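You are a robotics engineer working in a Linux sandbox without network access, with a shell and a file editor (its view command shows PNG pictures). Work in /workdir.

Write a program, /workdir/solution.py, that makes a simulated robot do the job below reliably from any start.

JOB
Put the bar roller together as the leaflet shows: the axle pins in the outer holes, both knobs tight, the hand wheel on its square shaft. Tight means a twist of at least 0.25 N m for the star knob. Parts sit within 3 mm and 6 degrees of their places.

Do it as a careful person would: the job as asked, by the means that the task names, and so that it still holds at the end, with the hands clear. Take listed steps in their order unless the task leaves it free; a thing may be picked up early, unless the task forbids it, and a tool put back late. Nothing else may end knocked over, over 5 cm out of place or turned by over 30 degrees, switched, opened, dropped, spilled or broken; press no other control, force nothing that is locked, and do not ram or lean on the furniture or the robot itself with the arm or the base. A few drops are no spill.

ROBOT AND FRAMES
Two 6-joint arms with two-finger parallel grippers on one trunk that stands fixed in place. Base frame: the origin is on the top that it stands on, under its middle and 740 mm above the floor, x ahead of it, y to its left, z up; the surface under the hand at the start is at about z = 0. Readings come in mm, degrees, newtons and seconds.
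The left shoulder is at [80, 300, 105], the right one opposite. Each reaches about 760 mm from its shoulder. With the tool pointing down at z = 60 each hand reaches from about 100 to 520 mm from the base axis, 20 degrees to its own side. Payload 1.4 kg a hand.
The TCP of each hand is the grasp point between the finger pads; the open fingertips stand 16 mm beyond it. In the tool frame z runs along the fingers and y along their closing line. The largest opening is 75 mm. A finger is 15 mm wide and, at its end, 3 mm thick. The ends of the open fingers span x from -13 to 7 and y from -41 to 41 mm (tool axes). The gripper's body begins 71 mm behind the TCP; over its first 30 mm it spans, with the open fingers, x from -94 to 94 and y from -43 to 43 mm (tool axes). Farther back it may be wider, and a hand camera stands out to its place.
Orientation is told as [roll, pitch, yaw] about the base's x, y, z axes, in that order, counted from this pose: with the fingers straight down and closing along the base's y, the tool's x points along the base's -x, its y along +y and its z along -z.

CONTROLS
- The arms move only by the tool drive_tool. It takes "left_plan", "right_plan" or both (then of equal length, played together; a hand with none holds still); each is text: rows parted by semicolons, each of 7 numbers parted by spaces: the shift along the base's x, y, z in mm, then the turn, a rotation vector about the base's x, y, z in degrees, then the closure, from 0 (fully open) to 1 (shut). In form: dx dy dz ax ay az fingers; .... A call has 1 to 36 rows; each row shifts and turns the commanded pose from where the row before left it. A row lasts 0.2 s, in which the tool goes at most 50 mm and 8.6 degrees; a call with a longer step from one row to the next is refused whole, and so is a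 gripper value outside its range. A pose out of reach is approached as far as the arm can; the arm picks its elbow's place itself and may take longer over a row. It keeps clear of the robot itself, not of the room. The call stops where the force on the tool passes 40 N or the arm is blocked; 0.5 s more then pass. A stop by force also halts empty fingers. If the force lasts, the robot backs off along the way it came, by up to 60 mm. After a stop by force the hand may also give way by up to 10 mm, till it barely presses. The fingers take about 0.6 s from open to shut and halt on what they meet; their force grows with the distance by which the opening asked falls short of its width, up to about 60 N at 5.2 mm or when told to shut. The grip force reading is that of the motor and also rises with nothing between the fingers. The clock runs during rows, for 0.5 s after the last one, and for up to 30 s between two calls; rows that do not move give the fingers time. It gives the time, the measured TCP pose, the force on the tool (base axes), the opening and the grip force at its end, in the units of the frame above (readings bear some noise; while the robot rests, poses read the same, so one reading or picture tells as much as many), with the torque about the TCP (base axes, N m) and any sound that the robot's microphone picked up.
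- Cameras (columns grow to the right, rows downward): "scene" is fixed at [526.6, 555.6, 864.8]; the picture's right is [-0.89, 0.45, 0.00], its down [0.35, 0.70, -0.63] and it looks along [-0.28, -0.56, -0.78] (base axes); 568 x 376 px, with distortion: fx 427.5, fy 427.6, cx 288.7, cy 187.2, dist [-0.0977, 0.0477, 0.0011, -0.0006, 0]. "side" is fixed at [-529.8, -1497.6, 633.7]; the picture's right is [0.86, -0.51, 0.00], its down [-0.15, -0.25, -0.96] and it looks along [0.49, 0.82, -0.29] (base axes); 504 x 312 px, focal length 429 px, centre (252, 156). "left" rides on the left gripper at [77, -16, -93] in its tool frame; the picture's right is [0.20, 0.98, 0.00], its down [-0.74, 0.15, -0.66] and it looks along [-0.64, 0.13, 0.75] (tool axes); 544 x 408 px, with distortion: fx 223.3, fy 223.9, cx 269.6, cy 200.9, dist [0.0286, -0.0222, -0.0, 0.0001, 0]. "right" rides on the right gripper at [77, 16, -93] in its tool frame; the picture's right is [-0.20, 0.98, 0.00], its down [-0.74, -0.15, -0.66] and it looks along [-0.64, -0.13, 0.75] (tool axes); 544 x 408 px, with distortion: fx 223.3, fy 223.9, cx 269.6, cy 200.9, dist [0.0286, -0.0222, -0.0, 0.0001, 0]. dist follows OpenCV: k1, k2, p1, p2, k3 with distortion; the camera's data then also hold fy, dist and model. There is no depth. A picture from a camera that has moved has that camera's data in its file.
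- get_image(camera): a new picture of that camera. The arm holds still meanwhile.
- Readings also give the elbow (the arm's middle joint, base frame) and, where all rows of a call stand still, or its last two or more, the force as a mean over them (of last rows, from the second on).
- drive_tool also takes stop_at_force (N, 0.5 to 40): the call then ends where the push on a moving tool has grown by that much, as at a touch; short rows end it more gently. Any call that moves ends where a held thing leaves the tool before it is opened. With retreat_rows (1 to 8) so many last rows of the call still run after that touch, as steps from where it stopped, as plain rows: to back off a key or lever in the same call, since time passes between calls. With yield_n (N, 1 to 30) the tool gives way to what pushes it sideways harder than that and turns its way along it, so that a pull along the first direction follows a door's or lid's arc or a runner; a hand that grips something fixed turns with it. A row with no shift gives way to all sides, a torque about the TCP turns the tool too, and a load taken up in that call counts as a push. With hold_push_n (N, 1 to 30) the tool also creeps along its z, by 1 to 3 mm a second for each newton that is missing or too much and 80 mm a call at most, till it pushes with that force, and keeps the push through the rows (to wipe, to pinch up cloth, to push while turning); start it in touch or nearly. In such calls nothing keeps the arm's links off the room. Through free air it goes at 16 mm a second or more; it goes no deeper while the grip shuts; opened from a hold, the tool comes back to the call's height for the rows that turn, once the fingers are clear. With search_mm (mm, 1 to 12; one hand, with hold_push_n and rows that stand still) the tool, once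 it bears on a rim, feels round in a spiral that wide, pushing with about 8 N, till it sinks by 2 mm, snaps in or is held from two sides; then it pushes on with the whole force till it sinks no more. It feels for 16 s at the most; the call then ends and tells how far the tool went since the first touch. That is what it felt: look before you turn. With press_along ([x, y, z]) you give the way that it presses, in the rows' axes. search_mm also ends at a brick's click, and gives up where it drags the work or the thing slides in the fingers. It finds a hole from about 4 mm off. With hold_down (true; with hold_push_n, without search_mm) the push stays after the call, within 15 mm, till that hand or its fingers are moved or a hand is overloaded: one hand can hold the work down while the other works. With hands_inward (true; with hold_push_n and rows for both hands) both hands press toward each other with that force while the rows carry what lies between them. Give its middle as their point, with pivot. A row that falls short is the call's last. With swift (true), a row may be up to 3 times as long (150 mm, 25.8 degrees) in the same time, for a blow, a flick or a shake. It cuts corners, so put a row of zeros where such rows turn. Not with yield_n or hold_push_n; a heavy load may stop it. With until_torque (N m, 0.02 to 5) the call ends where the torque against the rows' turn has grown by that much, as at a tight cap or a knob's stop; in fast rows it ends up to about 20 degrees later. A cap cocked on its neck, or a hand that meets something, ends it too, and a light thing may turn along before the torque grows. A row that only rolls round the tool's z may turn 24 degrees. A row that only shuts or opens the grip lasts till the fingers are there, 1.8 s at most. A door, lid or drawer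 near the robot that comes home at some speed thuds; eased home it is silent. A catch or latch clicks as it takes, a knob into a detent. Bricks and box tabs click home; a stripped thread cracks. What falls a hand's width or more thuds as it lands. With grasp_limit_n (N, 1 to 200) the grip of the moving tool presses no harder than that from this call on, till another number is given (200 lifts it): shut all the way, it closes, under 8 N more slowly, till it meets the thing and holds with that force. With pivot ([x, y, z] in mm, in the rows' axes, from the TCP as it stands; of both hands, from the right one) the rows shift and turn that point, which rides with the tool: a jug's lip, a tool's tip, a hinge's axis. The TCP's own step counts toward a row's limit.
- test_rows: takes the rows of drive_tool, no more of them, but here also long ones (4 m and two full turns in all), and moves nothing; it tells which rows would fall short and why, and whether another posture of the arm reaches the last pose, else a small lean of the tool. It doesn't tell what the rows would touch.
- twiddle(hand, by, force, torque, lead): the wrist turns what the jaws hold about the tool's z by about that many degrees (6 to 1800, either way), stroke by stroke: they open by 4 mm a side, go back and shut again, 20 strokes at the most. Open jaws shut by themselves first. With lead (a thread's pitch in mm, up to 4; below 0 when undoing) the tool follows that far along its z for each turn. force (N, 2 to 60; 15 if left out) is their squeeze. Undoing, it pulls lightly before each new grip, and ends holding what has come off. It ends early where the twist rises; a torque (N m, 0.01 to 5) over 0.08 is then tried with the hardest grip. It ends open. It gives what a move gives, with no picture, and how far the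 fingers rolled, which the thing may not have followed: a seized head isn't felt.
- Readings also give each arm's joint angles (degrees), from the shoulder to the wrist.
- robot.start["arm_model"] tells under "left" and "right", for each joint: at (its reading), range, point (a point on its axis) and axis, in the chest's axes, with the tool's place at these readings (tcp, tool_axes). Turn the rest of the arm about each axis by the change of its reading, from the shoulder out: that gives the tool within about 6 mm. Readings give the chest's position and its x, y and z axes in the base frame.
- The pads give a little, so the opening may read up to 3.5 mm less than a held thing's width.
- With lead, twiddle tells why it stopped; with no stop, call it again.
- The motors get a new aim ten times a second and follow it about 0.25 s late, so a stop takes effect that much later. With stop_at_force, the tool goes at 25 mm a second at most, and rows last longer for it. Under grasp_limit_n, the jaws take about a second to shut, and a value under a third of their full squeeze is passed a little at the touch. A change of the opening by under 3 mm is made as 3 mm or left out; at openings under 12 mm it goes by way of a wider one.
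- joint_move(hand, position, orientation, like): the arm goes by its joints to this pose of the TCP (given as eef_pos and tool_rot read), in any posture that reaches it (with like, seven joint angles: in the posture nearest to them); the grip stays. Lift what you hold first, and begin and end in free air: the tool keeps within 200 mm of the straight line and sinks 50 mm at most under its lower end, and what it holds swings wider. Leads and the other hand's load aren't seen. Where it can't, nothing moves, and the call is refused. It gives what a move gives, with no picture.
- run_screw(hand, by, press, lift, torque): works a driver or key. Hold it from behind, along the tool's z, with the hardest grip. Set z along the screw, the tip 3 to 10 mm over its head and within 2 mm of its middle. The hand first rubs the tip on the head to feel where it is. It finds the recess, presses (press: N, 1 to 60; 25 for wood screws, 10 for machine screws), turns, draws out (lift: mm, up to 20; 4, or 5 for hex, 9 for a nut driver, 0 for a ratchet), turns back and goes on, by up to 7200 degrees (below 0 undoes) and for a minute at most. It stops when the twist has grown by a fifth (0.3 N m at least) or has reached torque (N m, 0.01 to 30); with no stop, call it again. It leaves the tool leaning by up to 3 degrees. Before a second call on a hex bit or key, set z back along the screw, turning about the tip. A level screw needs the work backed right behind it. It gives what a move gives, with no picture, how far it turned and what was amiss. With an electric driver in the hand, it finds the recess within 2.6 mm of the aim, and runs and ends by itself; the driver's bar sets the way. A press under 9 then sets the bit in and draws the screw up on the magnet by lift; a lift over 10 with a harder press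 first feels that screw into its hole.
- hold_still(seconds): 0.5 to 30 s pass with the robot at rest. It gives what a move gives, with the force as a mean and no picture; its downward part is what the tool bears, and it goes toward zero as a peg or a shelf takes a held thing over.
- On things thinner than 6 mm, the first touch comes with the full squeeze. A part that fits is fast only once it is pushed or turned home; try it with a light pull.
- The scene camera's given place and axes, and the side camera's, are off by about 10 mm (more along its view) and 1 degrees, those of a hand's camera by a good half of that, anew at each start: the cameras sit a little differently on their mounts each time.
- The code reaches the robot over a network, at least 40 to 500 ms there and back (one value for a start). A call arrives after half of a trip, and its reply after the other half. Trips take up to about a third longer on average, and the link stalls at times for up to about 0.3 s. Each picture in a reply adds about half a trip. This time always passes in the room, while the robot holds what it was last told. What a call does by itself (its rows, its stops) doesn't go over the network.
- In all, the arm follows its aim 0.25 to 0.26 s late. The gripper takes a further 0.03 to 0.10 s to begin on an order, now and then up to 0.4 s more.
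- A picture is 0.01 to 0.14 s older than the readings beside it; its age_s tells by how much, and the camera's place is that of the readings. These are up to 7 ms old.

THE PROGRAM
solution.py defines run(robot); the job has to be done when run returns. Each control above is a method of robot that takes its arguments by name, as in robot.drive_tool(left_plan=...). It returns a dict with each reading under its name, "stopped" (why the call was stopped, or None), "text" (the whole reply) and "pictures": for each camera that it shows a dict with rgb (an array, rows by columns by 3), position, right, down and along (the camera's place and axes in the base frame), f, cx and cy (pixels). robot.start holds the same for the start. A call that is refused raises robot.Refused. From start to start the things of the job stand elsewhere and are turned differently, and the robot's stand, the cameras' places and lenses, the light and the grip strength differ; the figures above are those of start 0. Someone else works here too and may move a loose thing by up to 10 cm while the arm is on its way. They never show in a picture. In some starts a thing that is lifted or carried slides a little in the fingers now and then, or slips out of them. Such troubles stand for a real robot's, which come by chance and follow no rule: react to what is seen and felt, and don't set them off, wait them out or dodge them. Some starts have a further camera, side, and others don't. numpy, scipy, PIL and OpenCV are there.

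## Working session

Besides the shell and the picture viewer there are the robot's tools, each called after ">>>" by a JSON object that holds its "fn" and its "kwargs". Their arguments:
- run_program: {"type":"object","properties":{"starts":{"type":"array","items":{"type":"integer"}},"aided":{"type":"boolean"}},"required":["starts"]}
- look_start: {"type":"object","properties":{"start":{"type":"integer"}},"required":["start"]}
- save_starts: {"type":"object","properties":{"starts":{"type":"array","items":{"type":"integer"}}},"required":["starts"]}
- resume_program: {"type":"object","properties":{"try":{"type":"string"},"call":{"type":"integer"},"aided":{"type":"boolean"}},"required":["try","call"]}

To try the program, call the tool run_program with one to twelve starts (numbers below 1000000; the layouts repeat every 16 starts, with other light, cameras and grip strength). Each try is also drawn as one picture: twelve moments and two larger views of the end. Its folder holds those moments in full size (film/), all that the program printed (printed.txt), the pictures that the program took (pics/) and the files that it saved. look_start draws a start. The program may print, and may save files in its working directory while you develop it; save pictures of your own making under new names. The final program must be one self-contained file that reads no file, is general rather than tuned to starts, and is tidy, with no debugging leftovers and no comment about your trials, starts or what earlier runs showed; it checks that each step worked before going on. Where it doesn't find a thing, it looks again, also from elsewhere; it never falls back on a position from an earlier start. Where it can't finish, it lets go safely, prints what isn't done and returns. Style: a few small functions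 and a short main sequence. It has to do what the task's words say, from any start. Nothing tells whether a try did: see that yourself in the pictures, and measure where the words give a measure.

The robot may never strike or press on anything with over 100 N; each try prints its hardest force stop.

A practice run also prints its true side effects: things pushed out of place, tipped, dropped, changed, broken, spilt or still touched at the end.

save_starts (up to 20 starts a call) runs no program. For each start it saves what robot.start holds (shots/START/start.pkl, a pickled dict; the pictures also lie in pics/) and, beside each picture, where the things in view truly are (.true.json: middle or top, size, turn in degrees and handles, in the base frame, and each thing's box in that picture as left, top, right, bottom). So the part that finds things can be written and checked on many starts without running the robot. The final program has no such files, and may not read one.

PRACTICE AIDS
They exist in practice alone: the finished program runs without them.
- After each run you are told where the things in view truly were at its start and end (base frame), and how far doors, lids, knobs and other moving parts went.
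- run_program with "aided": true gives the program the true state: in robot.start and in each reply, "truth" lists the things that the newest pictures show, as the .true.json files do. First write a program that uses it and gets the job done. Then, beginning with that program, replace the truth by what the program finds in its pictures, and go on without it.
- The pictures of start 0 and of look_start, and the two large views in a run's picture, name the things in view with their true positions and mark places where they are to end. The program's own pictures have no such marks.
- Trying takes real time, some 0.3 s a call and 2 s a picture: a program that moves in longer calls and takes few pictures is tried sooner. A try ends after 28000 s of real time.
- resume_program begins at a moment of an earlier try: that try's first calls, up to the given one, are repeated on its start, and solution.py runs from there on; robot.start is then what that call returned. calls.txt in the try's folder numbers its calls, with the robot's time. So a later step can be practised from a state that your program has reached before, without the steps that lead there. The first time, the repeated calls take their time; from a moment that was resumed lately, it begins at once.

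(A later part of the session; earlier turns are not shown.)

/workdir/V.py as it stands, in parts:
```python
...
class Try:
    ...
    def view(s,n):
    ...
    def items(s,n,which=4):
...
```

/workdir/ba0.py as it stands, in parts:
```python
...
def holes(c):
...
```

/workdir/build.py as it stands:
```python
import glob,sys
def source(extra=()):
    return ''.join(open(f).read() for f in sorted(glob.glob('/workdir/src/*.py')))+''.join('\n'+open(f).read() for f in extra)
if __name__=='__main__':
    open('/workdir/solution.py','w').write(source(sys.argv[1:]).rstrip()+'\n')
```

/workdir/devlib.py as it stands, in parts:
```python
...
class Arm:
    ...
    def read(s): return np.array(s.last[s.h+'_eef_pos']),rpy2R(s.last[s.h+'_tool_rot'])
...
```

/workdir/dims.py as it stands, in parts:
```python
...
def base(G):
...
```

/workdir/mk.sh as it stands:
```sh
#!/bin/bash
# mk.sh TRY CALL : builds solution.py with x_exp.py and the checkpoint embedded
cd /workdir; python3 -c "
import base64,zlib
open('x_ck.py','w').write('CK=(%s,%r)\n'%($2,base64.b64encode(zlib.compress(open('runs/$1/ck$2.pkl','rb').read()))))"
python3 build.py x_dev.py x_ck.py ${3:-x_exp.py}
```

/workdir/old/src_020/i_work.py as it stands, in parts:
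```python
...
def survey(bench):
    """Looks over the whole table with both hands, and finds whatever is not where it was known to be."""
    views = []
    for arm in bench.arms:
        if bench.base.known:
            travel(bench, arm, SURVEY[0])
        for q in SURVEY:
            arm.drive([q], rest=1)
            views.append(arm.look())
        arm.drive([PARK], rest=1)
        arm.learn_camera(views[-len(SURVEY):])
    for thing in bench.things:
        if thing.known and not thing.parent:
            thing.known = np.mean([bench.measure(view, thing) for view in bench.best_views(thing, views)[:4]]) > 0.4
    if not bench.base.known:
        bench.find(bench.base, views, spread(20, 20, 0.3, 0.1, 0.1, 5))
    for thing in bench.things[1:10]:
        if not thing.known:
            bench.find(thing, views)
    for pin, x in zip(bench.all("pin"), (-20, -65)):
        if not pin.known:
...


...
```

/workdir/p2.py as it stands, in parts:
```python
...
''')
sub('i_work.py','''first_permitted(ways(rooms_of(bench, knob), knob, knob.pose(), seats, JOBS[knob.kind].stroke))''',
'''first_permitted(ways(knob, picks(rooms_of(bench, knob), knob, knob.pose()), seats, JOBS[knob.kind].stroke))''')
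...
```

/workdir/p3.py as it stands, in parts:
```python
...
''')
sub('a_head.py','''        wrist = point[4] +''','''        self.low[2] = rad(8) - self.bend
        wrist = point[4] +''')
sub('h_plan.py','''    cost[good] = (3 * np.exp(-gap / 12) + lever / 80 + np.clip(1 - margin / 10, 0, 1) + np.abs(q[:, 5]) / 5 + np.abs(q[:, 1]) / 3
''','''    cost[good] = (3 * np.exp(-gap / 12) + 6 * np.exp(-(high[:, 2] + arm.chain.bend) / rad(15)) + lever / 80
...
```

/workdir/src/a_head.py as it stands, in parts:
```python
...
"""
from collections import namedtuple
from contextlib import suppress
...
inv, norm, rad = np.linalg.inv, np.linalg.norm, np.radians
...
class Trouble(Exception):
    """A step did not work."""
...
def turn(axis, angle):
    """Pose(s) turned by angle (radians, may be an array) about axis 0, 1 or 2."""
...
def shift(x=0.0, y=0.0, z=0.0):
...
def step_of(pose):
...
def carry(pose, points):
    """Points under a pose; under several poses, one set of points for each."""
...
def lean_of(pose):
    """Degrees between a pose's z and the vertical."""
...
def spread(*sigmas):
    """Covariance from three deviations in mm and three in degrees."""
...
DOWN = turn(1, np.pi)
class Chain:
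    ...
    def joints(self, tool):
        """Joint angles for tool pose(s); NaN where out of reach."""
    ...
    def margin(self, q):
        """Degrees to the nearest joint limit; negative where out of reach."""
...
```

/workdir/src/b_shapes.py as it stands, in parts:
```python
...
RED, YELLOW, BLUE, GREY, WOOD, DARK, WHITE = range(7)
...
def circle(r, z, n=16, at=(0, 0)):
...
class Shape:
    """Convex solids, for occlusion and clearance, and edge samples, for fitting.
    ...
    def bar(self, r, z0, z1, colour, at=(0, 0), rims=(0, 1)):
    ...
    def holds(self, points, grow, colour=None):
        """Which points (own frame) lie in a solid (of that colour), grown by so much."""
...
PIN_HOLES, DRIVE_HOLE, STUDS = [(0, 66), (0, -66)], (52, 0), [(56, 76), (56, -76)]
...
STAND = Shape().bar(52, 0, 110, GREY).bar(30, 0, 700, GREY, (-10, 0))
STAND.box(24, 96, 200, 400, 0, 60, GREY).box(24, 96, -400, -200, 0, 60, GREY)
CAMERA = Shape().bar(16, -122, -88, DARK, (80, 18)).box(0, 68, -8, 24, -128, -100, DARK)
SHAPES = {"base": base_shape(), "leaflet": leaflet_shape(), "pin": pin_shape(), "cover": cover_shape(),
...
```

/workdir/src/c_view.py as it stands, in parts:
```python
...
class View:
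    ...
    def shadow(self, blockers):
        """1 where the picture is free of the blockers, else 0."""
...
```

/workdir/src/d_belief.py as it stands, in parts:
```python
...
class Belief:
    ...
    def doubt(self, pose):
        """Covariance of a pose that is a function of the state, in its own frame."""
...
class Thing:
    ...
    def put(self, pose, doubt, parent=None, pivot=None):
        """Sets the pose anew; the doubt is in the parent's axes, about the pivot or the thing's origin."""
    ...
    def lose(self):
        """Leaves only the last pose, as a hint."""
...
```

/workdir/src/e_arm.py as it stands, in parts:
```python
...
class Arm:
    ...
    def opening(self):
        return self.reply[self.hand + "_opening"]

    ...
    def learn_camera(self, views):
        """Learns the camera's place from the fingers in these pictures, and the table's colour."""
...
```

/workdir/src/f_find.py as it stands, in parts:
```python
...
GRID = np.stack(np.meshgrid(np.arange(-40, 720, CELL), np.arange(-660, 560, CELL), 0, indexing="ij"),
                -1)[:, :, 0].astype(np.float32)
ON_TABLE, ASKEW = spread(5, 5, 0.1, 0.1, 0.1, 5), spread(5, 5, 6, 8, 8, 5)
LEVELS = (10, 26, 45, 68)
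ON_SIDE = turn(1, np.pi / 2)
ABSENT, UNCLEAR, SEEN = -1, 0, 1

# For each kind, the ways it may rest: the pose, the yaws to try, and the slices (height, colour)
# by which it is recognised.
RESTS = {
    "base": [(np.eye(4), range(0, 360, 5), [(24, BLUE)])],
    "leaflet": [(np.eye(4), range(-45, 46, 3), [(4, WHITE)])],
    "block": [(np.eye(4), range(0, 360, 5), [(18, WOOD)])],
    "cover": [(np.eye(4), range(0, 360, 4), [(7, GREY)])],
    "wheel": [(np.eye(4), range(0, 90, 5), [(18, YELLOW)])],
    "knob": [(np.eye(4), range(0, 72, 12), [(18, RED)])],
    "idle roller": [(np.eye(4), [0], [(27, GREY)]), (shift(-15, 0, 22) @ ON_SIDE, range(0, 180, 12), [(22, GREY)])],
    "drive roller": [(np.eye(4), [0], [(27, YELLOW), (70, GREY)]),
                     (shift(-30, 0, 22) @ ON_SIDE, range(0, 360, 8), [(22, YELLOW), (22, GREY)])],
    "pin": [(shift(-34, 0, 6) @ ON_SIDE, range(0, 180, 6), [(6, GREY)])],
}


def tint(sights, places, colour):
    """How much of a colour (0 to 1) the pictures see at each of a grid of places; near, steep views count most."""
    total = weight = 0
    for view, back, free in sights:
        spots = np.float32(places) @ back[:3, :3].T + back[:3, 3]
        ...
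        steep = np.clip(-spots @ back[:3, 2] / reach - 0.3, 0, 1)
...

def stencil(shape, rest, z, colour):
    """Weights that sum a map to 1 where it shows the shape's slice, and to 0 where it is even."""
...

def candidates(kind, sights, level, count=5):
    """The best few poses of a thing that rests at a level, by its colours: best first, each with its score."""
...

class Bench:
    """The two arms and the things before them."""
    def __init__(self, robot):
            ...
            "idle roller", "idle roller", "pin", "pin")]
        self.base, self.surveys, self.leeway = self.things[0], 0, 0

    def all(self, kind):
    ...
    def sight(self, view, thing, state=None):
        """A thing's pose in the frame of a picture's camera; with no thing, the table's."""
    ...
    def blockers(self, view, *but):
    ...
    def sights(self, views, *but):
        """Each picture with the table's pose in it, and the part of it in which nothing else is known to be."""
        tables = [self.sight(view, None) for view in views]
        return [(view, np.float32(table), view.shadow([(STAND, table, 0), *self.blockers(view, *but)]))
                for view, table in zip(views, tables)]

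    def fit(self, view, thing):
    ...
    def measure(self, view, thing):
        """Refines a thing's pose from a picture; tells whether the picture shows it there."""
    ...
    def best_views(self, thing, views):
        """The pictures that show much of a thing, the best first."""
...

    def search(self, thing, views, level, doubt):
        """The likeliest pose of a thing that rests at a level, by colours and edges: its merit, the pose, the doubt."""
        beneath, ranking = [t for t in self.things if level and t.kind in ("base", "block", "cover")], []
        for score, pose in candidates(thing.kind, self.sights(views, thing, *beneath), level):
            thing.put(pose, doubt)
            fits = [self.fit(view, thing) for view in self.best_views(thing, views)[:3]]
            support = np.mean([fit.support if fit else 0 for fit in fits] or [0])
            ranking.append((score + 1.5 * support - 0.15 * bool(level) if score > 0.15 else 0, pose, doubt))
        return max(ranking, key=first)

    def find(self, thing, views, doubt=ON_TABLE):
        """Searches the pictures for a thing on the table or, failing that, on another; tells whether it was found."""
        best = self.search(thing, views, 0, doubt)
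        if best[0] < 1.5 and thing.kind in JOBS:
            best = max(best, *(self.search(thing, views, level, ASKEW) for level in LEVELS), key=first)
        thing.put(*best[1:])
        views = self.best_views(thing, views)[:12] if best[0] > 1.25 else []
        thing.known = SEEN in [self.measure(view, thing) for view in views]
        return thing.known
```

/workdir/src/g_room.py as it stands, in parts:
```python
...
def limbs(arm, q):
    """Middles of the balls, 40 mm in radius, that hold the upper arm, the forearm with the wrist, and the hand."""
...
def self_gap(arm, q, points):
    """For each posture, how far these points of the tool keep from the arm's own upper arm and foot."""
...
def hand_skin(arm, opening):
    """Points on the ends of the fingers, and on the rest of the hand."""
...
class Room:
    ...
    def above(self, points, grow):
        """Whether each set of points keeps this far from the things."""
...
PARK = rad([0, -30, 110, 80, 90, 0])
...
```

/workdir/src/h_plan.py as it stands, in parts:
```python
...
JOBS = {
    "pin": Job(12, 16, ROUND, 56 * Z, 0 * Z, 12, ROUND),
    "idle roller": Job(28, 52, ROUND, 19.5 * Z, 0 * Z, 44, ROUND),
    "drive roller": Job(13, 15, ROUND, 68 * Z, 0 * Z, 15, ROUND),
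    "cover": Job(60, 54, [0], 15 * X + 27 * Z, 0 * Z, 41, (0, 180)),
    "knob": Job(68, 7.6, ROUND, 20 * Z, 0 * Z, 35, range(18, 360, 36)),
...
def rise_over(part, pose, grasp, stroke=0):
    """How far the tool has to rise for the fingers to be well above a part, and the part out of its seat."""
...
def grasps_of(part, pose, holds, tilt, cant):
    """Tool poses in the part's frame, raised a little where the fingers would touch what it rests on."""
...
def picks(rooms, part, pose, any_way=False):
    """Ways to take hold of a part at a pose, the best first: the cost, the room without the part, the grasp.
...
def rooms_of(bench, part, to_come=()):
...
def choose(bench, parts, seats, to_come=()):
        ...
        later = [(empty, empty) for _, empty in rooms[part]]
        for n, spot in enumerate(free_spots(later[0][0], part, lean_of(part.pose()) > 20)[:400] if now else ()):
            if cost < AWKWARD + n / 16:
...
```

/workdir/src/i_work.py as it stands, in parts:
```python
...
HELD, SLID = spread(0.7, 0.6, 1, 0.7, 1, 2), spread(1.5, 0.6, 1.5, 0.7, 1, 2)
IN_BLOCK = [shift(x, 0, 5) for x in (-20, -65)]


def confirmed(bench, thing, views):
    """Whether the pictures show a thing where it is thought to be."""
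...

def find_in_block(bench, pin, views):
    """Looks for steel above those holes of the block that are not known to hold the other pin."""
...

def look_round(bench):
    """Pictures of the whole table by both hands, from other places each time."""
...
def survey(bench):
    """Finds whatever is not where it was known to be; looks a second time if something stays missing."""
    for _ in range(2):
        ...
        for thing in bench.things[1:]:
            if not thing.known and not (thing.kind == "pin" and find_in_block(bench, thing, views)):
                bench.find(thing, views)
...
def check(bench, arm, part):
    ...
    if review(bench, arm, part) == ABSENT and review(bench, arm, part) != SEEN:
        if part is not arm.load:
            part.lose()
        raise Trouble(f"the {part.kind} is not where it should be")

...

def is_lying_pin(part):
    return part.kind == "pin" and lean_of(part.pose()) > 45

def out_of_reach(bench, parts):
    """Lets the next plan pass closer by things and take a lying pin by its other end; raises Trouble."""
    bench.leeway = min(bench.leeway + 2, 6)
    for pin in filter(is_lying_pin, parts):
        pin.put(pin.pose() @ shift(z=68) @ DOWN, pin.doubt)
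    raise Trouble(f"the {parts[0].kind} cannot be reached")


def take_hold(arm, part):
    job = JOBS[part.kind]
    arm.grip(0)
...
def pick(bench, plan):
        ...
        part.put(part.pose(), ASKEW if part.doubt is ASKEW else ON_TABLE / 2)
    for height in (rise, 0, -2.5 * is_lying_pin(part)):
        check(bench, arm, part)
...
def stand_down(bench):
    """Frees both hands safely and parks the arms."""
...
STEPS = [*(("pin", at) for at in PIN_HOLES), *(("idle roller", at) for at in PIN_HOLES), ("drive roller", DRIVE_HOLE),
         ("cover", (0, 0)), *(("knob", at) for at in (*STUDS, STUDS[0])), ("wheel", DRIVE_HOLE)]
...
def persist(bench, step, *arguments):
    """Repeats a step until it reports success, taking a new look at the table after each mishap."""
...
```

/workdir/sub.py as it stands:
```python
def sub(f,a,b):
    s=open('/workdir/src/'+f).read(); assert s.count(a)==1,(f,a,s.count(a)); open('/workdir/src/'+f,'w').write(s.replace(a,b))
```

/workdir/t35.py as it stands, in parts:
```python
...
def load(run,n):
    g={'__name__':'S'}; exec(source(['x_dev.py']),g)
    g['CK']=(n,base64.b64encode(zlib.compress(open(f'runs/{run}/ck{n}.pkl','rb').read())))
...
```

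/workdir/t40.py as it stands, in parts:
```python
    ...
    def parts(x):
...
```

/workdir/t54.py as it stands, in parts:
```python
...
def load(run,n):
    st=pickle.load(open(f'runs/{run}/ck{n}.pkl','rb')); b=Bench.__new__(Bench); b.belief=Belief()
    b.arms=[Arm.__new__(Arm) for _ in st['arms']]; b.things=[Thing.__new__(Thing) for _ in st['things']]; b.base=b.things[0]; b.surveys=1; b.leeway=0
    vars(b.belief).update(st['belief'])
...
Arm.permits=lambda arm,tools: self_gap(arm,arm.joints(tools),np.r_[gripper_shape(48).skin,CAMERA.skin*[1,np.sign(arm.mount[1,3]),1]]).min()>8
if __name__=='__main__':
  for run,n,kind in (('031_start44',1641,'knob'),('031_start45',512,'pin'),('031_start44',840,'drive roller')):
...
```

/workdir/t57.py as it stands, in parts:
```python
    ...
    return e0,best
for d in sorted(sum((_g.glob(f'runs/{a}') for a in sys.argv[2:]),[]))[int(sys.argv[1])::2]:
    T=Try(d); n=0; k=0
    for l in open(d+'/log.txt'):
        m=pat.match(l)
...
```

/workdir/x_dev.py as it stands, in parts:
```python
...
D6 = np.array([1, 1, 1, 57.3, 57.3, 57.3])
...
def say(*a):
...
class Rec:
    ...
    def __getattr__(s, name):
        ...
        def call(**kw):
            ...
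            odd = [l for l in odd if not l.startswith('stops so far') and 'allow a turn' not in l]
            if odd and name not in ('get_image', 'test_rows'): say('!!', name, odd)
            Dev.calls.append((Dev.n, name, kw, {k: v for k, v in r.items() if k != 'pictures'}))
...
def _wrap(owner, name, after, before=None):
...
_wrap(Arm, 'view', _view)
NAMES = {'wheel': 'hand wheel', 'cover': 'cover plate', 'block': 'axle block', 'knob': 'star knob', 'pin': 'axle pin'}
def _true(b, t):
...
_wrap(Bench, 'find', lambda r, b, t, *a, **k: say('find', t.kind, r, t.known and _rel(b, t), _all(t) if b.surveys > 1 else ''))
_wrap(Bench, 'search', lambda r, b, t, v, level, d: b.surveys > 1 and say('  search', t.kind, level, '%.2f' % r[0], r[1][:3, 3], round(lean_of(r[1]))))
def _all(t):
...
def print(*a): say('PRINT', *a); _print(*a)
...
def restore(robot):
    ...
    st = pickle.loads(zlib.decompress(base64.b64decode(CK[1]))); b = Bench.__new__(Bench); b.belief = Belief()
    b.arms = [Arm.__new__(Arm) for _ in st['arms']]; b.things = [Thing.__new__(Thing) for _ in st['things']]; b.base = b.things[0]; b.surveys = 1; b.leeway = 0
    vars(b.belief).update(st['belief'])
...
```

View /workdir/v/m.png

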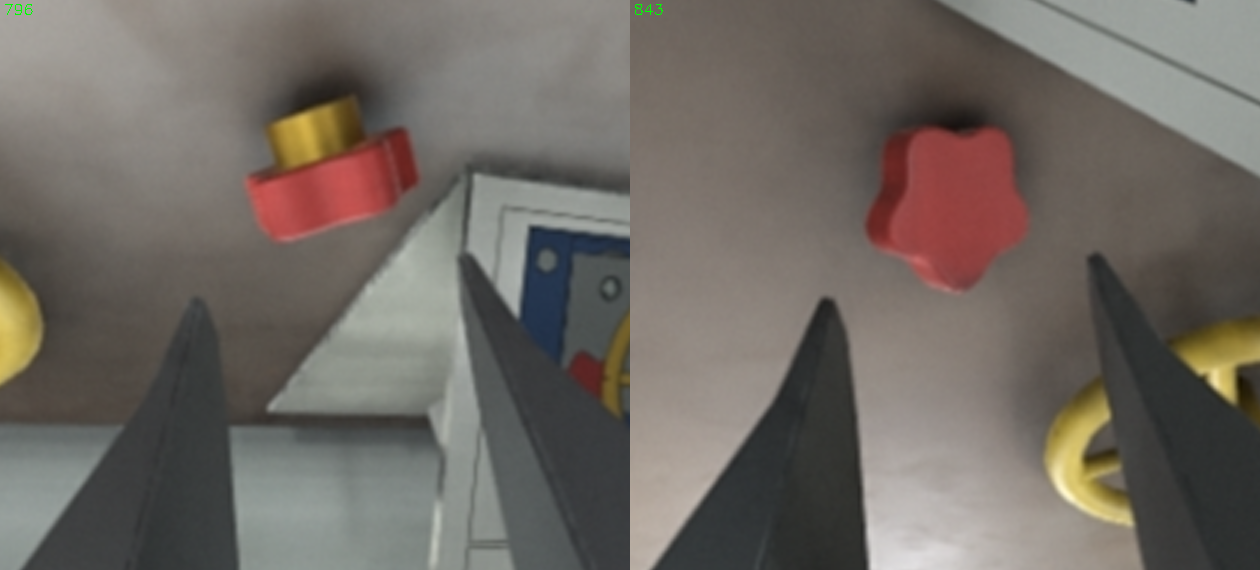

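```bash
cd /workdir && python3 - <<'EOF'
from sub import sub
s=open('src/f_find.py').read()
a=s.index('ON_TABLE, ASKEW'); b=s.index('def tint')
s=s[:a]+'''ON_TABLE, ASKEW = spread(5, 5, 0.1, 0.1, 0.1, 5), spread(5, 5, 6, 8, 8, 5)
LEVELS = (10, 25, 45, 68)
UPRIGHT, ON_SIDE = np.eye(4), turn(1, np.pi / 2)
ABSENT, UNCLEAR, SEEN = -1, 0, 1

# For each kind, the ways it may rest: the pose, the yaws to try, and the slices (height, colour)
# by which it is recognised.
RESTS = {
    "base": [(UPRIGHT, range(0, 360, 5), [(24, BLUE)])],
    "leaflet": [(UPRIGHT, range(-45, 46, 3), [(4, WHITE)])],
    "block": [(UPRIGHT, range(0, 360, 5), [(18, WOOD)])],
    "cover": [(UPRIGHT, range(0, 360, 4), [(7, GREY)])],
    "wheel": [(UPRIGHT, range(0, 90, 5), [(18, YELLOW)])],
    "knob": [(UPRIGHT, range(0, 72, 12), [(18, RED)]),
             *((shift(-11, 0, 6.7) @ turn(1, rad(45)) @ turn(2, rad(36)), [yaw], [(18, RED)])
               for yaw in range(0, 360, 20))],
    "idle roller": [(UPRIGHT, [0], [(27, GREY)]), (shift(-15, 0, 22) @ ON_SIDE, range(0, 180, 12), [(22, GREY)])],
    "drive roller": [(UPRIGHT, [0], [(27, YELLOW), (70, GREY)]),
                     (shift(-30, 0, 22) @ ON_SIDE, range(0, 360, 8), [(22, YELLOW), (22, GREY)])],
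    "pin": [(UPRIGHT, [0], [(15, GREY), (35, GREY), (55, GREY)]),
            *((shift(-34, 0, 6) @ ON_SIDE, range(yaw, yaw + 180, 6), [(6, GREY)]) for yaw in (0, 180))],
}


'''+s[b:]
a=s.index('def candidates'); b=s.index('class Bench')
s=s[:a]+'''def candidates(shape, rest, yaws, slices, chart, count=5):
    """The best few places for a shape that rests in one way, by the charts of its colours, each with its score."""
    if shape.holes and rest is UPRIGHT:
        slices = slices + [(shape.holes[0][1], DARK)]
    pairs, found, kept = [(chart(z, colour), stencil(shape, rest, z, colour)) for z, colour in slices], [], []
    size = len(pairs[0][1])
    for yaw in yaws:
        spin = cv2.getRotationMatrix2D((size // 2, size // 2), yaw, 1)
        score = np.mean([cv2.filter2D(tints, -1, cv2.warpAffine(weights, spin, (size, size)))
                         for tints, weights in pairs], 0)
        for _ in range(count):
            _, best, _, (j, i) = cv2.minMaxLoc(score)
            found.append((best, shift(*GRID[i, j]) @ turn(2, rad(yaw)) @ rest))
            cv2.circle(score, (j, i), 12, 0, -1)
    for score, pose in sorted(found, key=first, reverse=True):
        if score > 0.15 and not any(alike(pose, other, 30) for _, other in kept):
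            kept.append((score, pose))
    return kept[:count]


def alike(pose, other, within):
    return norm(step_of(inv(other) @ pose) * [1, 1, 1, 20, 20, 20]) < within


'''+s[b:]
a=s.index('    def search')
s=s[:a]+'''    def search(self, thing, views, level, doubt):
        """Poses in which a thing may rest at a level, each with its merit by colours and edges, and the doubt."""
        beneath = [t for t in self.things if level and t.known and t.kind in ("base", "block", "cover")]
        borne = not level or sum(t.shape.holds(carry(inv(t.pose()), GRID + level * Z), 20) for t in beneath) > 0
        sights = self.sights(views, thing, *beneath)
        chart = cache(lambda z, colour: tint(sights, GRID + (level + z) * Z, colour) * borne)
        for score, pose in (found for way in RESTS[thing.kind] for found in candidates(thing.shape, *way, chart)):
            thing.put(shift(z=level) @ pose, doubt)
            fits = [self.fit(view, thing) for view in self.best_views(thing, views)[:3]]
            support = np.mean([fit.support if fit else 0 for fit in fits] or [0])
            yield score + 1.5 * support - 0.15 * bool(level), thing.pose(), doubt

    def find(self, thing, views, doubt=ON_TABLE):
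        """Searches the pictures for a thing on the table or, failing that, on another; tells whether it was found."""
        found = list(self.search(thing, views, 0, doubt))
        if thing.kind in JOBS:
            found += [each for level in LEVELS for each in self.search(thing, views, level, ASKEW)]
        self.found = found
        best = max(found, key=first)
        thing.put(*best[1:])
        views = self.best_views(thing, views)[:12] if best[0] > 1.25 else []
        thing.known = SEEN in [self.measure(view, thing) for view in views]
        return thing.known
'''
open('src/f_find.py','w').write(s)
EOF
cat > t58.py <<'EOF'
# offline: surveys after a mishap
from t54 import *
from V import Try
import re,glob as _g,os
NAMES={'wheel':'hand wheel','cover':'cover plate','block':'axle block','knob':'star knob','pin':'axle pin'}
def cases(pats,limit=3):
    for d in sorted(sum((_g.glob(f'runs/{a}') for a in pats),[])):
        L=open(d+'/log.txt').read(); seen={}
        for m in re.finditer(r'\[(\d+) \d+s\] PRINT (.*)\n\[\d+ \d+s\] STEP TROUBLE',L):
            k=m[2]; seen[k]=seen.get(k,0)+1
            if 'slipped' in k or ('not where' in k and seen[k]<2): yield d[5:],int(m[1]),k
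def setup(T,run,n):
    b=load(run,n)
    runs_=[]
    cs=[c for c in T.calls if c[0]>n]
    for k,c in enumerate(cs):   # 9 pictures with one move between them, by each hand
        if all(cs[k+2*j][1]=='get_image' and cs[k+2*j][2]['camera']=='left' for j in range(9)) and all(cs[k+19+2*j][1]=='get_image' and cs[k+19+2*j][2]['camera']=='right' for j in range(9)): break
    ns=[cs[k+2*j][0] for j in range(9)]+[cs[k+19+2*j][0] for j in range(9)]; views=[]
    for arm in b.arms:
        vs=[]
        for m in ns:
            p,h,op,_=T.views[m]
            if h==arm.hand:
                arm.reply={h+'_opening':op}; v=arm.view({**p,'rgb':cv2.imread(T.file[m])[:,:,::-1]}); v.n=m; vs.append(v)
        arm.learn_camera(vs); views+=vs; arm.q=arm.aim=PARK; arm.load=arm.task=None
    truth={(x['name'],*x['centre'],x['tilt']) for c in cs[k:k+37] for x in c[3].get('truth') or []}
    return b,views,truth
def centre(t,pose): 
    s=t.shape.skin; return carry(pose,(s.min(0)+s.max(0))/2)
def off(t,pose,truth):
    c=centre(t,pose); l=lean_of(pose)
    x=min((x for x in truth if x[0]==NAMES.get(t.kind,t.kind)),key=lambda x:norm(c-x[1:4]),default=None)
    if x is None: return 999,999,None
    tilt=x[4] if t.kind=='knob' else min(x[4],180-x[4]); l=l if t.kind=='knob' else min(l,180-l)
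    return norm((c-x[1:4]+[5,4,0])*[.5,.5,1]),abs(l-tilt),x
if __name__=='__main__':
    Ts={}
    for run,n,why in list(cases(sys.argv[3:]))[int(sys.argv[1])::2]:
        if not re.search(sys.argv[2],why): continue
        Ts={run:Ts.get(run) or Try(run)}
        try: b,views,truth=setup(Ts[run],run,n)
        except IndexError: continue
        for t in b.things[1:]:
            t.known=t.known and (t.parent is not None or confirmed(b,t,views))
        for t in b.things[1:]:
            if t.known: continue
            t0=time.time(); ok=b.find(t,views); F=sorted(b.found,key=first,reverse=True)
            good=[f for f in F if off(t,f[1],truth)[0]<9 and off(t,f[1],truth)[1]<25]; bad=[f for f in F if not any(f is g for g in good)]
            fm=lambda f:'%.2f %s t%.0f'%(f[0],centre(t,f[1]).round(),lean_of(f[1]))
            d,a,x=off(t,t.pose(),truth)
            print(run,n,t.kind,ok,'OK ' if d<9 and a<25 else 'BAD','| good',good and fm(good[0]),'| bad',bad and fm(bad[0]),'| now',centre(t,t.pose()).round(),round(lean_of(t.pose())),x and x[1:],'%.0fs'%(time.time()-t0),flush=True)
EOF
(timeout 570 python3 t58.py 0 'pin|knob' '033_start*' > v/a.txt 2>&1 & timeout 570 python3 t58.py 1 'pin|knob' '033_start*' > v/b.txt 2>&1; wait); sort v/a.txt v/b.txt
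```

```text
033_start48 109 pin True OK  | good 1.56 [230. 117.   6.] t90 | bad 1.40 [ 368. -158.   79.] t0 | now [228. 116.   6.] 90 (234.0, 116.0, 6.0, 90) 38s
033_start48 748 knob True OK  | good 1.83 [ 498. -196.   14.] t45 | bad 1.30 [ 498. -197.   11.] t0 | now [ 494. -196.   14.] 45 (496.0, -202.0, 14.0, 45) 13s
033_start48 797 knob True OK  | good 1.93 [ 498. -197.   14.] t45 | bad 1.30 [ 501. -197.   11.] t0 | now [ 495. -197.   14.] 45 (496.0, -202.0, 14.0, 45) 12s
033_start49 110 knob True OK  | good 1.64 [ -2. -72.  14.] t45 | bad 1.38 [ -4. -72.  11.] t0 | now [ -7. -68.  14.] 45 (2.0, -66.0, 14.0, 46) 17s
033_start49 179 pin True BAD | good 1.54 [228.  70.   6.] t90 | bad 1.55 [ 268. -252.   59.] t0 | now [ 262. -256.   43.] 11 (239.0, 70.0, 6.0, 90) 34s
033_start49 242 pin True OK  | good 1.47 [162. 122.  31.] t90 | bad 1.36 [ 265. -255.   44.] t0 | now [163. 123.  26.] 91 (174.0, 121.0, 28.0, 90) 35s
033_start49 290 pin True BAD | good 1.32 [162. 122.  31.] t90 | bad 1.36 [ 265. -252.   44.] t0 | now [ 277. -251.   48.] 7 (239.0, 70.0, 6.0, 90) 33s
033_start50 164 pin True OK  | good 1.58 [275. 240.  59.] t0 | bad 1.33 [365.   8.  44.] t0 | now [275. 239.  54.] 1 (289.0, 230.0, 56.0, 0) 33s
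033_start50 65 pin True OK  | good [] | bad 1.64 [258. 220.  44.] t0 | now [257. 219.  37.] 0 (272.0, 209.0, 39.0, 0) 35s
033_start51 177 pin True OK  | good 1.69 [402.  82.   6.] t90 | bad 1.33 [ 465. -300.   16.] t90 | now [399.  83.   6.] 90 (397.0, 82.0, 6.0, 90) 33s
033_start51 67 pin True BAD | good 1.16 [340. 170.  44.] t0 | bad 1.44 [ 310. -238.   44.] t0 | now [ 311. -238.   46.] 3 (326.0, 129.0, 39.0, 0) 33s
033_start51 724 knob True OK  | good 2.29 [ 246. -200.   11.] t0 | bad 1.61 [ 244. -198.   14.] t45 | now [ 246. -200.   11.] 0 (238.0, -200.0, 11.0, 0) 11s
033_start52 165 pin True OK  | good 1.51 [ 88. 192.   6.] t90 | bad 1.38 [ 260. -432.   79.] t0 | now [ 87. 194.   6.] 90 (90.0, 194.0, 6.0, 90) 30s
033_start53 536 knob True BAD | good [] | bad 1.56 [126.  38.  11.] t0 | now [125.  28.  11.] 0 (106.0, 26.0, 11.0, 180) 18s
033_start53 590 knob True BAD | good [] | bad 1.63 [126.  38.  11.] t0 | now [125.  30.  11.] 0 (106.0, 26.0, 11.0, 180) 15s
033_start54 124 pin True OK  | good 1.70 [235. 178.  59.] t0 | bad 1.50 [235. 180.  44.] t0 | now [236. 179.  55.] 0 (236.0, 184.0, 56.0, 0) 36s
033_start54 63 pin True OK  | good 1.58 [235. 180.  59.] t0 | bad 1.52 [230. 178.  44.] t0 | now [235. 179.  56.] 0 (236.0, 184.0, 56.0, 0) 38s
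033_start55 125 pin True OK  | good 1.87 [445. 202.   6.] t90 | bad 1.56 [442. 172.   6.] t90 | now [449. 203.   6.] 90 (445.0, 209.0, 6.0, 90) 38s
033_start55 64 pin True OK  | good 1.84 [360. 220.  31.] t90 | bad 1.29 [365. 112. 102.] t0 | now [361. 221.  25.] 91 (358.0, 225.0, 28.0, 90) 35s
```

```bash
cd /workdir && cat > t55.py <<'EOF'
from t54 import *
from collections import Counter
def why(room,q,opening,near,far):
    arm=room.arm; ok=arm.chain.margin(q)>3; q=np.where(ok[:,None],q,PARK); tool=arm.pose(q=q)
    tips,body=hand_skin(arm,opening); _,fore,hand=limbs(arm,q)
    c=np.array([ok,room.above(carry(tool,tips),near-1.5),room.above(carry(tool,body),far-6),room.above(fore,48),room.other.query(np.concatenate([fore,hand],1))[0].min(1)>98+far,self_gap(arm,q,np.r_[tips,body])>far-4]).T
    return ['J' if not r[0] else ''.join(n for n,v in zip('JTBFOS',r) if not v) for r in c]
for run,n,kind in (('033_start52',207,'pin'),('033_start55',385,'pin'),('033_start54',214,'pin')):
  b=load(run,n); part=[t for t in b.all(kind) if not t.home][0]; b.leeway=6
  print([(t.kind,(step_of(t.pose())*D6)[[0,1,5]].round()) for t in b.things if t.kind in('leaflet','block','base')])
  for flip in (0,1):
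    if flip: part.put(part.pose()@shift(z=68)@DOWN,ON_TABLE)
    pose=part.pose(); print(run,kind,pose[:3,3],pose[:3,2],len(picks(rooms_of(b,part),part,pose)))
    for full,empty in rooms_of(b,part):
      for spare in (16,):
        C=Counter(); H=Counter()
        for tilt in range(-105,106,5):
            g=grasps_of(part,pose,range(0,360,15),tilt,0); T=pose@g
            lo=why(full,full.arm.joints(T),JOBS[kind].width+spare,2.5,7); hi=why(full,full.arm.joints(shift(z=rise_over(part,pose,g[0]))@T),JOBS[kind].width+spare,7,10)
            C.update(a+'/'+c for a,c in zip(lo,hi) if a!='J')
        print('  ',full.arm.hand,spare,sorted(C.items(),key=lambda x:len(x[0]))[:12])
EOF
python3 t55.py
```

```text
[('base', array([ 268., -180.,    1.])), ('leaflet', array([429., -96.,   3.])), ('block', array([183.,  91., -96.]))]
033_start52 pin [118.75 205.92   6.01] [-0.94 -0.34 -0.  ] 0
   left 16 [('TS/J', 7), ('TBS/J', 3), ('TS/TS', 6), ('TFS/J', 10), ('TBS/TS', 62), ('TBFS/J', 64), ('TFS/TS', 1), ('TBS/TBS', 28), ('TFS/TFS', 6), ('TBFS/TS', 2), ('TBFS/TBS', 24), ('TBFS/TFS', 8)]
   right 16 [('T/T', 16), ('TB/T', 9), ('TF/T', 1), ('TB/TO', 3), ('TBF/T', 5), ('TBO/J', 2), ('TF/TF', 30), ('TBF/J', 1), ('TBF/TB', 8), ('TBO/TO', 9), ('TBF/TF', 61), ('TBFO/J', 7)]
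033_start52 pin [ 54.78 182.86   6.  ] [0.94 0.34 0.  ] 0
   left 16 [('TS/J', 13), ('TFS/J', 3), ('TS/TS', 35), ('TBS/J', 8), ('TBS/TS', 67), ('TBFS/J', 66), ('TBS/TBS', 4), ('TBFS/TS', 4), ('TBFS/TBS', 27), ('TBFS/TFS', 6), ('TBFS/BFS', 2), ('TBFS/TBFS', 149)]
   right 16 [('T/T', 14), ('TB/T', 13), ('TO/J', 1), ('T/TO', 5), ('TF/TF', 1), ('TBF/T', 16), ('TBO/J', 4), ('TBF/J', 1), ('TB/TO', 2), ('TO/TO', 4), ('TBF/TF', 7), ('TBFO/J', 1)]
[('base', array([316.,  15.,  -1.])), ('leaflet', array([447.,  93.,  -4.])), ('block', array([364., 268., -98.]))]
033_start55 pin [448.16 167.48   6.02] [ 0.08  1.   -0.  ] 0
   left 16 [('T/', 56), ('TF/', 1), ('TB/', 50), ('TBF/', 18), ('TB/B', 5), ('TB/J', 2), ('TBF/F', 1), ('TBF/B', 29), ('TBF/J', 21), ('TBF/BF', 19), ('TBF/TB', 3), ('TBF/TBF', 22)]
   right 16 [('TBF/B', 1), ('TBF/BF', 11)]
033_start55 pin [453.4  235.28   6.02] [-0.08 -1.    0.  ] 0
   left 16 [('T/', 33), ('TB/', 29), ('TBF/', 6), ('TB/B', 2), ('TBF/B', 25), ('TBF/J', 10), ('TBF/F', 1), ('TBF/BF', 46), ('TBF/TBF', 1)]
   right 16 [('T/', 6), ('TB/', 11), ('TF/', 1), ('TBF/', 10), ('TB/B', 1), ('TBF/J', 2), ('TBF/B', 17), ('TBF/BF', 110), ('TBF/TBF', 96)]
[('base', array([309., -87.,  -2.])), ('leaflet', array([507.,  98.,  -0.])), ('block', array([216., 175., -93.]))]
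033_start54 pin [ 717.09 -332.69    5.98] [-0.02 -1.    0.  ] 0
   left 16 []
   right 16 [('T/', 21), ('TB/', 7), ('T/T', 8), ('T/J', 1), ('TBF/', 29), ('TBF/F', 1), ('TBF/B', 1), ('TBF/J', 1), ('TBF/BF', 48)]
033_start54 pin [ 715.82 -400.68    5.99] [ 0.02  1.   -0.  ] 0
   left 16 []
   right 16 [('T/', 2), ('TB/', 3), ('T/T', 22), ('TF/', 2), ('TBF/', 23), ('TF/T', 3), ('TB/B', 1), ('TB/T', 1), ('TBF/F', 7), ('TBF/B', 9), ('TBF/J', 4), ('TB/TB', 1)]
```

```bash
cd /workdir && python3 - <<'EOF'
from sub import sub
s=open('src/f_find.py').read()
a=s.index('    def search')
s=s[:a]+'''    def search(self, thing, views, level, doubt):
        """Guesses at a thing that rests at a level, judged by colours and edges."""
        beneath = [t for t in self.things if level and t.known and t.kind in ("base", "block", "cover")]
        borne = not level or sum(t.shape.holds(carry(inv(t.pose()), GRID + level * Z), 20) for t in beneath) > 0
        sights = self.sights(views, thing, *beneath)
        chart = cache(lambda z, colour: tint(sights, GRID + (level + z) * Z, colour) * borne)
        for score, pose in (found for way in RESTS[thing.kind] for found in candidates(thing.shape, *way, chart)):
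            thing.put(shift(z=level) @ pose, doubt)
            fits = [self.fit(view, thing) for view in self.best_views(thing, views)[:3]]
            support = np.mean([fit.support if fit else 0 for fit in fits] or [0])
            yield Guess(score + 1.5 * support - 0.15 * bool(level), thing.pose(), doubt, None)

    def search_block(self, views):
        """Guesses at a pin: steel above those holes of the block that are not known to hold the other one."""
        block, = self.all("block")
        for pose in block.pose() @ IN_BLOCK if block.known else ():
            axis = carry(pose, np.outer(range(30, 66, 7), Z))
            taken = any(pin.known and alike(pin.pose(), pose) for pin in self.all("pin"))
            if not taken and tint(self.sights(views, block), axis[None], GREY).mean() > 0.2:
                yield Guess(SURE, pose, spread(0.7, 0.7, 0.3, 1, 1, 1), block)

    def find(self, thing, views, doubt=ON_TABLE):
        """Searches the pictures for a thing on the table or, failing that, on another; tells whether it was found."""
        worth = lambda guess: guess.merit - 0.25 * sum(alike(guess.pose, pose) for pose in self.failed[thing.kind])
        guesses = list(self.search_block(views)) if thing.kind == "pin" else []
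        for level in LEVELS if thing.kind in JOBS else LEVELS[:1]:
            if max(map(worth, guesses), default=0) < SURE:
                guesses += self.search(thing, views, level, ASKEW if level else doubt)
        best = max((guess for guess in guesses if guess.merit > 1.25), key=worth, default=None)
        if best:
            thing.put(inv(best.parent.pose()) @ best.pose if best.parent else best.pose, best.doubt, best.parent)
        thing.known = bool(best) and (bool(best.parent) or SEEN in [
            self.measure(view, thing) for view in self.best_views(thing, views)[:12]])
        return thing.known

    def disbelieve(self, part):
        """Gives up a part's pose, which will count for less in later searches."""
        self.failed[part.kind].append(part.pose())
        part.lose()
'''
open('src/f_find.py','w').write(s)
sub('f_find.py','LEVELS = (10, 25, 45, 68)\n','LEVELS, SURE = (0, 10, 25, 45, 68), 1.7\nIN_BLOCK = np.array([shift(x, 0, 5) for x in (-20, -65)])\n')
sub('f_find.py','ABSENT, UNCLEAR, SEEN = -1, 0, 1\n','ABSENT, UNCLEAR, SEEN = -1, 0, 1\nGuess = namedtuple("Guess", "merit pose doubt parent")\n')
sub('f_find.py','''        if score > 0.15 and not any(alike(pose, other, 30) for _, other in kept):''','''        if score > 0.15 and all(norm(step_of(inv(other) @ pose) * [1, 1, 1, 20, 20, 20]) > 30 for _, other in kept):''')
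sub('f_find.py','''def alike(pose, other, within):
    return norm(step_of(inv(other) @ pose) * [1, 1, 1, 20, 20, 20]) < within
''','''def alike(pose, other):
    """Whether two poses put a part's axis in about the same place."""
    return norm(carry(pose - other, [0 * Z, 30 * Z]), axis=1).max() < 12
''')
sub('f_find.py','self.base, self.surveys, self.leeway = self.things[0], 0, 0','self.base, self.surveys, self.leeway, self.failed = self.things[0], 0, 0, defaultdict(list)')
sub('a_head.py','from collections import namedtuple','from collections import defaultdict, namedtuple')
sub('f_find.py','''        tables = [self.sight(view, None) for view in views]
        return [(view, np.float32(table), view.shadow([(STAND, table, 0), *self.blockers(view, *but)]))
                for view, table in zip(views, tables)]
''','''        fixed = [(STAND, None), (POSTS, self.base)][:1 + self.base.known]
        return [(view, np.float32(self.sight(view, None)),
                 view.shadow([(shape, self.sight(view, frame), 0) for shape, frame in fixed] + self.blockers(view, *but)))
                for view in views]
''')
sub('b_shapes.py','CAMERA = ','POSTS = Shape().bar(10, 28, 76, GREY, STUDS[0]).bar(10, 28, 76, GREY, STUDS[1])\nCAMERA = ')
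s=open('src/i_work.py').read()
a=s.index('def find_in_block'); b=s.index('def look_round')
s=s[:a]+s[b:]
a=s.index('def is_lying_pin'); b=s.index('def take_hold')
s=s[:a]+'''def out_of_reach(bench, parts):
    """Has the parts looked for anew and lets the next plan pass closer by things; raises Trouble."""
    bench.leeway = min(bench.leeway + 2, 6)
    for part in parts:
        if not part.home:
            bench.disbelieve(part)
    raise Trouble(f"the {parts[0].kind} cannot be reached")


'''+s[b:]
open('src/i_work.py','w').write(s)
sub('i_work.py','IN_BLOCK = [shift(x, 0, 5) for x in (-20, -65)]\n','')
sub('i_work.py','''            if not thing.known and not (thing.kind == "pin" and find_in_block(bench, thing, views)):''','''            if not thing.known:''')
sub('i_work.py','''        if part is not arm.load:
            part.lose()
        raise''','''        if part is not arm.load:
            bench.disbelieve(part)
        raise''')
sub('i_work.py','''    for height in (rise, 0, -2.5 * is_lying_pin(part)):''','''    for height in (rise, 0, -2.5 if part.kind == "pin" and lean_of(part.pose()) > 45 else 0):''')
sub('h_plan.py','lean_of(part.pose()) > 20)[:400]','lean_of(part.pose()) > 60)[:400]')
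s=open('t54.py').read(); s=s.replace("b.leeway=0","b.leeway=0; b.failed=defaultdict(list)"); open('t54.py','w').write(s)
s=open('x_dev.py').read(); s=s.replace("b.leeway = 0","b.leeway = 0; b.failed = defaultdict(list)")
s=s.replace("""_wrap(Bench, 'search', lambda r, b, t, v, level, d: b.surveys > 1 and say('  search', t.kind, level, '%.2f' % r[0], r[1][:3, 3], round(lean_of(r[1]))))""","""_search0 = Bench.search
def _search(b, t, v, level, d):
    r = list(_search0(b, t, v, level, d))
    if r and (b.surveys > 1 or level): g = max(r, key=first); say('  search', t.kind, level, '%.2f' % g[0], g[1][:3, 3], round(lean_of(g[1])))
    return r
Bench.search = _search""")
open('x_dev.py','w').write(s)
s=open('t58.py').read()
s=s.replace("if __name__=='__main__':","""s0,s1=Bench.search,Bench.search_block
def keep(b,r): r=list(r); b.found+=r; return r
Bench.search=lambda b,*a: keep(b,s0(b,*a)); Bench.search_block=lambda b,*a: keep(b,s1(b,*a))
if __name__=='__main__':""").replace("t0=time.time(); ok=b.find","t0=time.time(); b.found=[]; ok=b.find")
open('t58.py','w').write(s)
EOF
(timeout 570 python3 t58.py 0 'pin|knob' '033_start*' '031_start*' > v/a.txt 2>&1 & timeout 570 python3 t58.py 1 'pin|knob' '033_start*' '031_start*' > v/b.txt 2>&1; wait); sort v/a.txt v/b.txt
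```

```text
031_start44 107 pin True BAD | good [] | bad 1.33 [312.  68.   6.] t90 | now [311.  60.   6.] 90 (310.0, 67.0, 15.0, 74) 28s
031_start44 1357 knob True OK  | good 1.87 [434. -65.  11.] t0 | bad 1.45 [434. -65.  14.] t45 | now [433. -67.  11.] 0 (436.0, -58.0, 11.0, 0) 8s
031_start44 162 pin True BAD | good [] | bad 1.36 [ 368. -270.   16.] t90 | now [ 370. -273.    5.] 89 (316.0, -14.0, 46.0, 0) 28s
031_start44 309 pin True OK  | good 1.65 [270.  72.   6.] t90 | bad 1.29 [ 718. -575.    6.] t90 | now [269.  75.   6.] 90 (270.0, 78.0, 6.0, 90) 30s
031_start45 121 pin True OK  | good 1.64 [245.  70.   6.] t90 | bad 1.45 [718. 212.   6.] t90 | now [245.  72.   6.] 90 (252.0, 70.0, 6.0, 90) 33s
031_start45 184 drive roller True OK  | good 1.50 [451.  49.  22.] t90 | bad 1.03 [418.  25.  22.] t90 | now [451.  48.  22.] 90 (455.0, 46.0, 22.0, 90) 22s
031_start45 184 pin True OK  | good 1.78 [368.  25.   6.] t90 | bad 1.32 [348.  48.   6.] t90 | now [366.  27.   6.] 90 (372.0, 26.0, 6.0, 90) 7s
031_start45 293 pin True OK  | good 1.58 [165.   2.   6.] t90 | bad 1.42 [718. 212.   6.] t90 | now [163.   5.   6.] 90 (170.0, 4.0, 6.0, 90) 28s
031_start45 62 pin True OK  | good 1.48 [362.  15.   6.] t90 | bad 1.38 [718. 218.   6.] t90 | now [366.  17.   6.] 90 (371.0, 16.0, 6.0, 90) 31s
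031_start47 130 pin True OK  | good 1.60 [375. 182.   6.] t90 | bad 1.31 [ 718. -252.   34.] t0 | now [378. 184.   6.] 90 (379.0, 180.0, 6.0, 90) 29s
031_start47 71 pin True OK  | good 1.71 [228. -22.   6.] t90 | bad 1.36 [ -40. -375.    6.] t90 | now [226. -23.   6.] 90 (227.0, -27.0, 6.0, 90) 6s
033_start48 109 pin True OK  | good 1.56 [230. 117.   6.] t90 | bad 1.30 [ 265. -410.   16.] t90 | now [228. 116.   6.] 90 (234.0, 116.0, 6.0, 90) 27s
033_start48 748 knob True OK  | good 1.84 [ 498. -196.   14.] t45 | bad 1.32 [ 498. -197.   11.] t0 | now [ 494. -196.   14.] 45 (496.0, -202.0, 14.0, 45) 8s
033_start48 797 knob True OK  | good 1.93 [ 498. -197.   14.] t45 | bad 1.30 [ 501. -197.   11.] t0 | now [ 495. -197.   14.] 45 (496.0, -202.0, 14.0, 45) 7s
033_start49 110 knob True OK  | good 1.63 [ -2. -72.  14.] t45 | bad 1.38 [ -4. -72.  11.] t0 | now [ -7. -68.  14.] 45 (2.0, -66.0, 14.0, 46) 14s
033_start49 179 pin True OK  | good 1.55 [228.  70.   6.] t90 | bad 1.34 [235. 100.   6.] t90 | now [227.  73.   6.] 90 (239.0, 70.0, 6.0, 90) 27s
033_start49 242 pin True BAD | good [] | bad 1.70 [159. 148.  39.] t0 | now [159. 148.  39.] 0 (174.0, 121.0, 28.0, 90) 0s
033_start49 290 pin True BAD | good [] | bad 1.70 [159. 148.  39.] t0 | now [159. 148.  39.] 0 (174.0, 121.0, 28.0, 90) 0s
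033_start50 164 pin True OK  | good 1.53 [275. 240.  59.] t0 | bad 1.29 [275. 240.  44.] t0 | now [275. 239.  54.] 1 (289.0, 230.0, 56.0, 0) 27s
033_start50 65 pin True OK  | good 1.70 [258. 219.  39.] t0 | bad [] | now [258. 219.  39.] 0 (272.0, 209.0, 39.0, 0) 0s
033_start51 177 pin True OK  | good 1.69 [402.  82.   6.] t90 | bad 1.30 [ 465. -300.   16.] t90 | now [399.  83.   6.] 90 (397.0, 82.0, 6.0, 90) 26s
033_start51 67 pin True OK  | good 1.70 [340. 173.  39.] t0 | bad [] | now [340. 173.  39.] 0 (339.0, 171.0, 39.0, 0) 0s
033_start51 724 knob True OK  | good 2.29 [ 246. -200.   11.] t0 | bad 1.56 [ 244. -198.   14.] t45 | now [ 246. -200.   11.] 0 (238.0, -200.0, 11.0, 0) 8s
033_start52 165 pin True OK  | good 1.55 [ 88. 192.   6.] t90 | bad 1.51 [ 260. -432.   79.] t0 | now [ 87. 194.   6.] 90 (90.0, 194.0, 6.0, 90) 25s
033_start53 536 knob True BAD | good [] | bad 1.56 [126.  38.  11.] t0 | now [125.  28.  11.] 0 (106.0, 26.0, 11.0, 180) 14s
033_start53 590 knob True BAD | good [] | bad 1.63 [126.  38.  11.] t0 | now [125.  30.  11.] 0 (106.0, 26.0, 11.0, 180) 13s
033_start54 124 pin True OK  | good 1.68 [235. 178.  59.] t0 | bad 1.50 [235. 180.  44.] t0 | now [236. 179.  55.] 0 (236.0, 184.0, 56.0, 0) 28s
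033_start54 63 pin True OK  | good 1.58 [235. 180.  59.] t0 | bad 1.51 [230. 178.  44.] t0 | now [235. 179.  56.] 0 (236.0, 184.0, 56.0, 0) 26s
033_start55 125 pin True OK  | good 1.85 [445. 202.   6.] t90 | bad 1.56 [442. 172.   6.] t90 | now [449. 203.   6.] 90 (445.0, 209.0, 6.0, 90) 6s
033_start55 64 pin True OK  | good 1.80 [360. 220.  31.] t90 | bad 1.23 [358. 250.  31.] t90 | now [361. 221.  25.] 91 (358.0, 225.0, 28.0, 90) 18s
```

```bash
cd /workdir && python3 - <<'EOF'
from sub import sub
sub('f_find.py','''        borne = not level or sum(t.shape.holds(carry(inv(t.pose()), GRID + level * Z), 20) for t in beneath) > 0
''','''        borne = not level or sum(t.shape.holds(carry(inv(t.pose()), GRID + (level + 10) * Z), 20) for t in beneath) > 0
''')
sub('f_find.py','''        score = np.mean([cv2.filter2D(tints, -1, cv2.warpAffine(weights, spin, (size, size)))
                         for tints, weights in pairs], 0)''','''        score = np.mean([cv2.filter2D(tints, -1, cv2.warpAffine(weights, spin, (size, size)),
                                      borderType=cv2.BORDER_REPLICATE) for tints, weights in pairs], 0)''')
EOF
cat > x_exp.py <<'EOF'
def experiment(robot):
    b = restore(robot)
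    stand_down(b); survey(b)
    for step in STEPS[1:2]: persist(b, install, *step)
EOF
./mk.sh 033_start50 164
```

```text
(no output)
```

>>> {"fn": "resume_program", "kwargs": {"try": "033_start50", "call": 164, "aided": true}}

```text
start 50: the program ran to its end; ended at 390 s after 125 calls; force stops 0; side effects: none; picture: runs/034_start50/film.png
truly, at the start (base frame, mm): axle pin middle [272.0, 255.0, 39.0], turned -90.0 degrees; idle roller middle [358.0, 77.0, 15.0], turned -120.0 degrees; axle pin middle [272.0, 210.0, 39.0], turned -90.0 degrees; idle roller middle [417.0, 189.0, 15.0], turned -22.0 degrees; drive roller middle [173.0, 173.0, 51.0], turned 105.0 degrees; cover plate middle [161.0, 1.0, 15.0], turned 82.0 degrees; hand wheel middle [565.0, -229.0, 14.0], turned 20.0 degrees; star knob middle [425.0, -213.0, 11.0], turned -72.0 degrees; star knob middle [430.0, -302.0, 11.0], turned 163.0 degrees; axle block middle [272.0, 190.0, 11.0], turned -90.0 degrees; leaflet middle [563.0, 91.0, 133.0], turned -91.0 degrees
truly, at the end (base frame, mm): axle pin middle [316.0, -146.0, 46.0], turned -132.0 degrees; idle roller middle [358.0, 77.0, 15.0], turned -120.0 degrees; axle pin middle [316.0, -15.0, 46.0], turned -34.0 degrees; idle roller middle [417.0, 189.0, 15.0], turned -22.0 degrees; drive roller middle [173.0, 173.0, 51.0], turned 105.0 degrees; cover plate middle [161.0, 1.0, 15.0], turned 82.0 degrees; hand wheel middle [565.0, -229.0, 14.0], turned 20.0 degrees; star knob middle [425.0, -213.0, 11.0], turned -72.0 degrees; star knob middle [430.0, -302.0, 11.0], turned 163.0 degrees; axle block middle [272.0, 190.0, 11.0], turned -90.0 degrees; leaflet middle [563.0, 91.0, 133.0], turned -91.0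 degrees
calls 289 sim 390 s cpu 59 s
```

```bash
cd /workdir && cat > x_exp.py <<'EOF'
def experiment(robot):
    b = restore(robot)
    stand_down(b); survey(b)
    for step in STEPS[7:8]: persist(b, install, *step)
EOF
./mk.sh 033_start48 748
```

```text
(no output)
```

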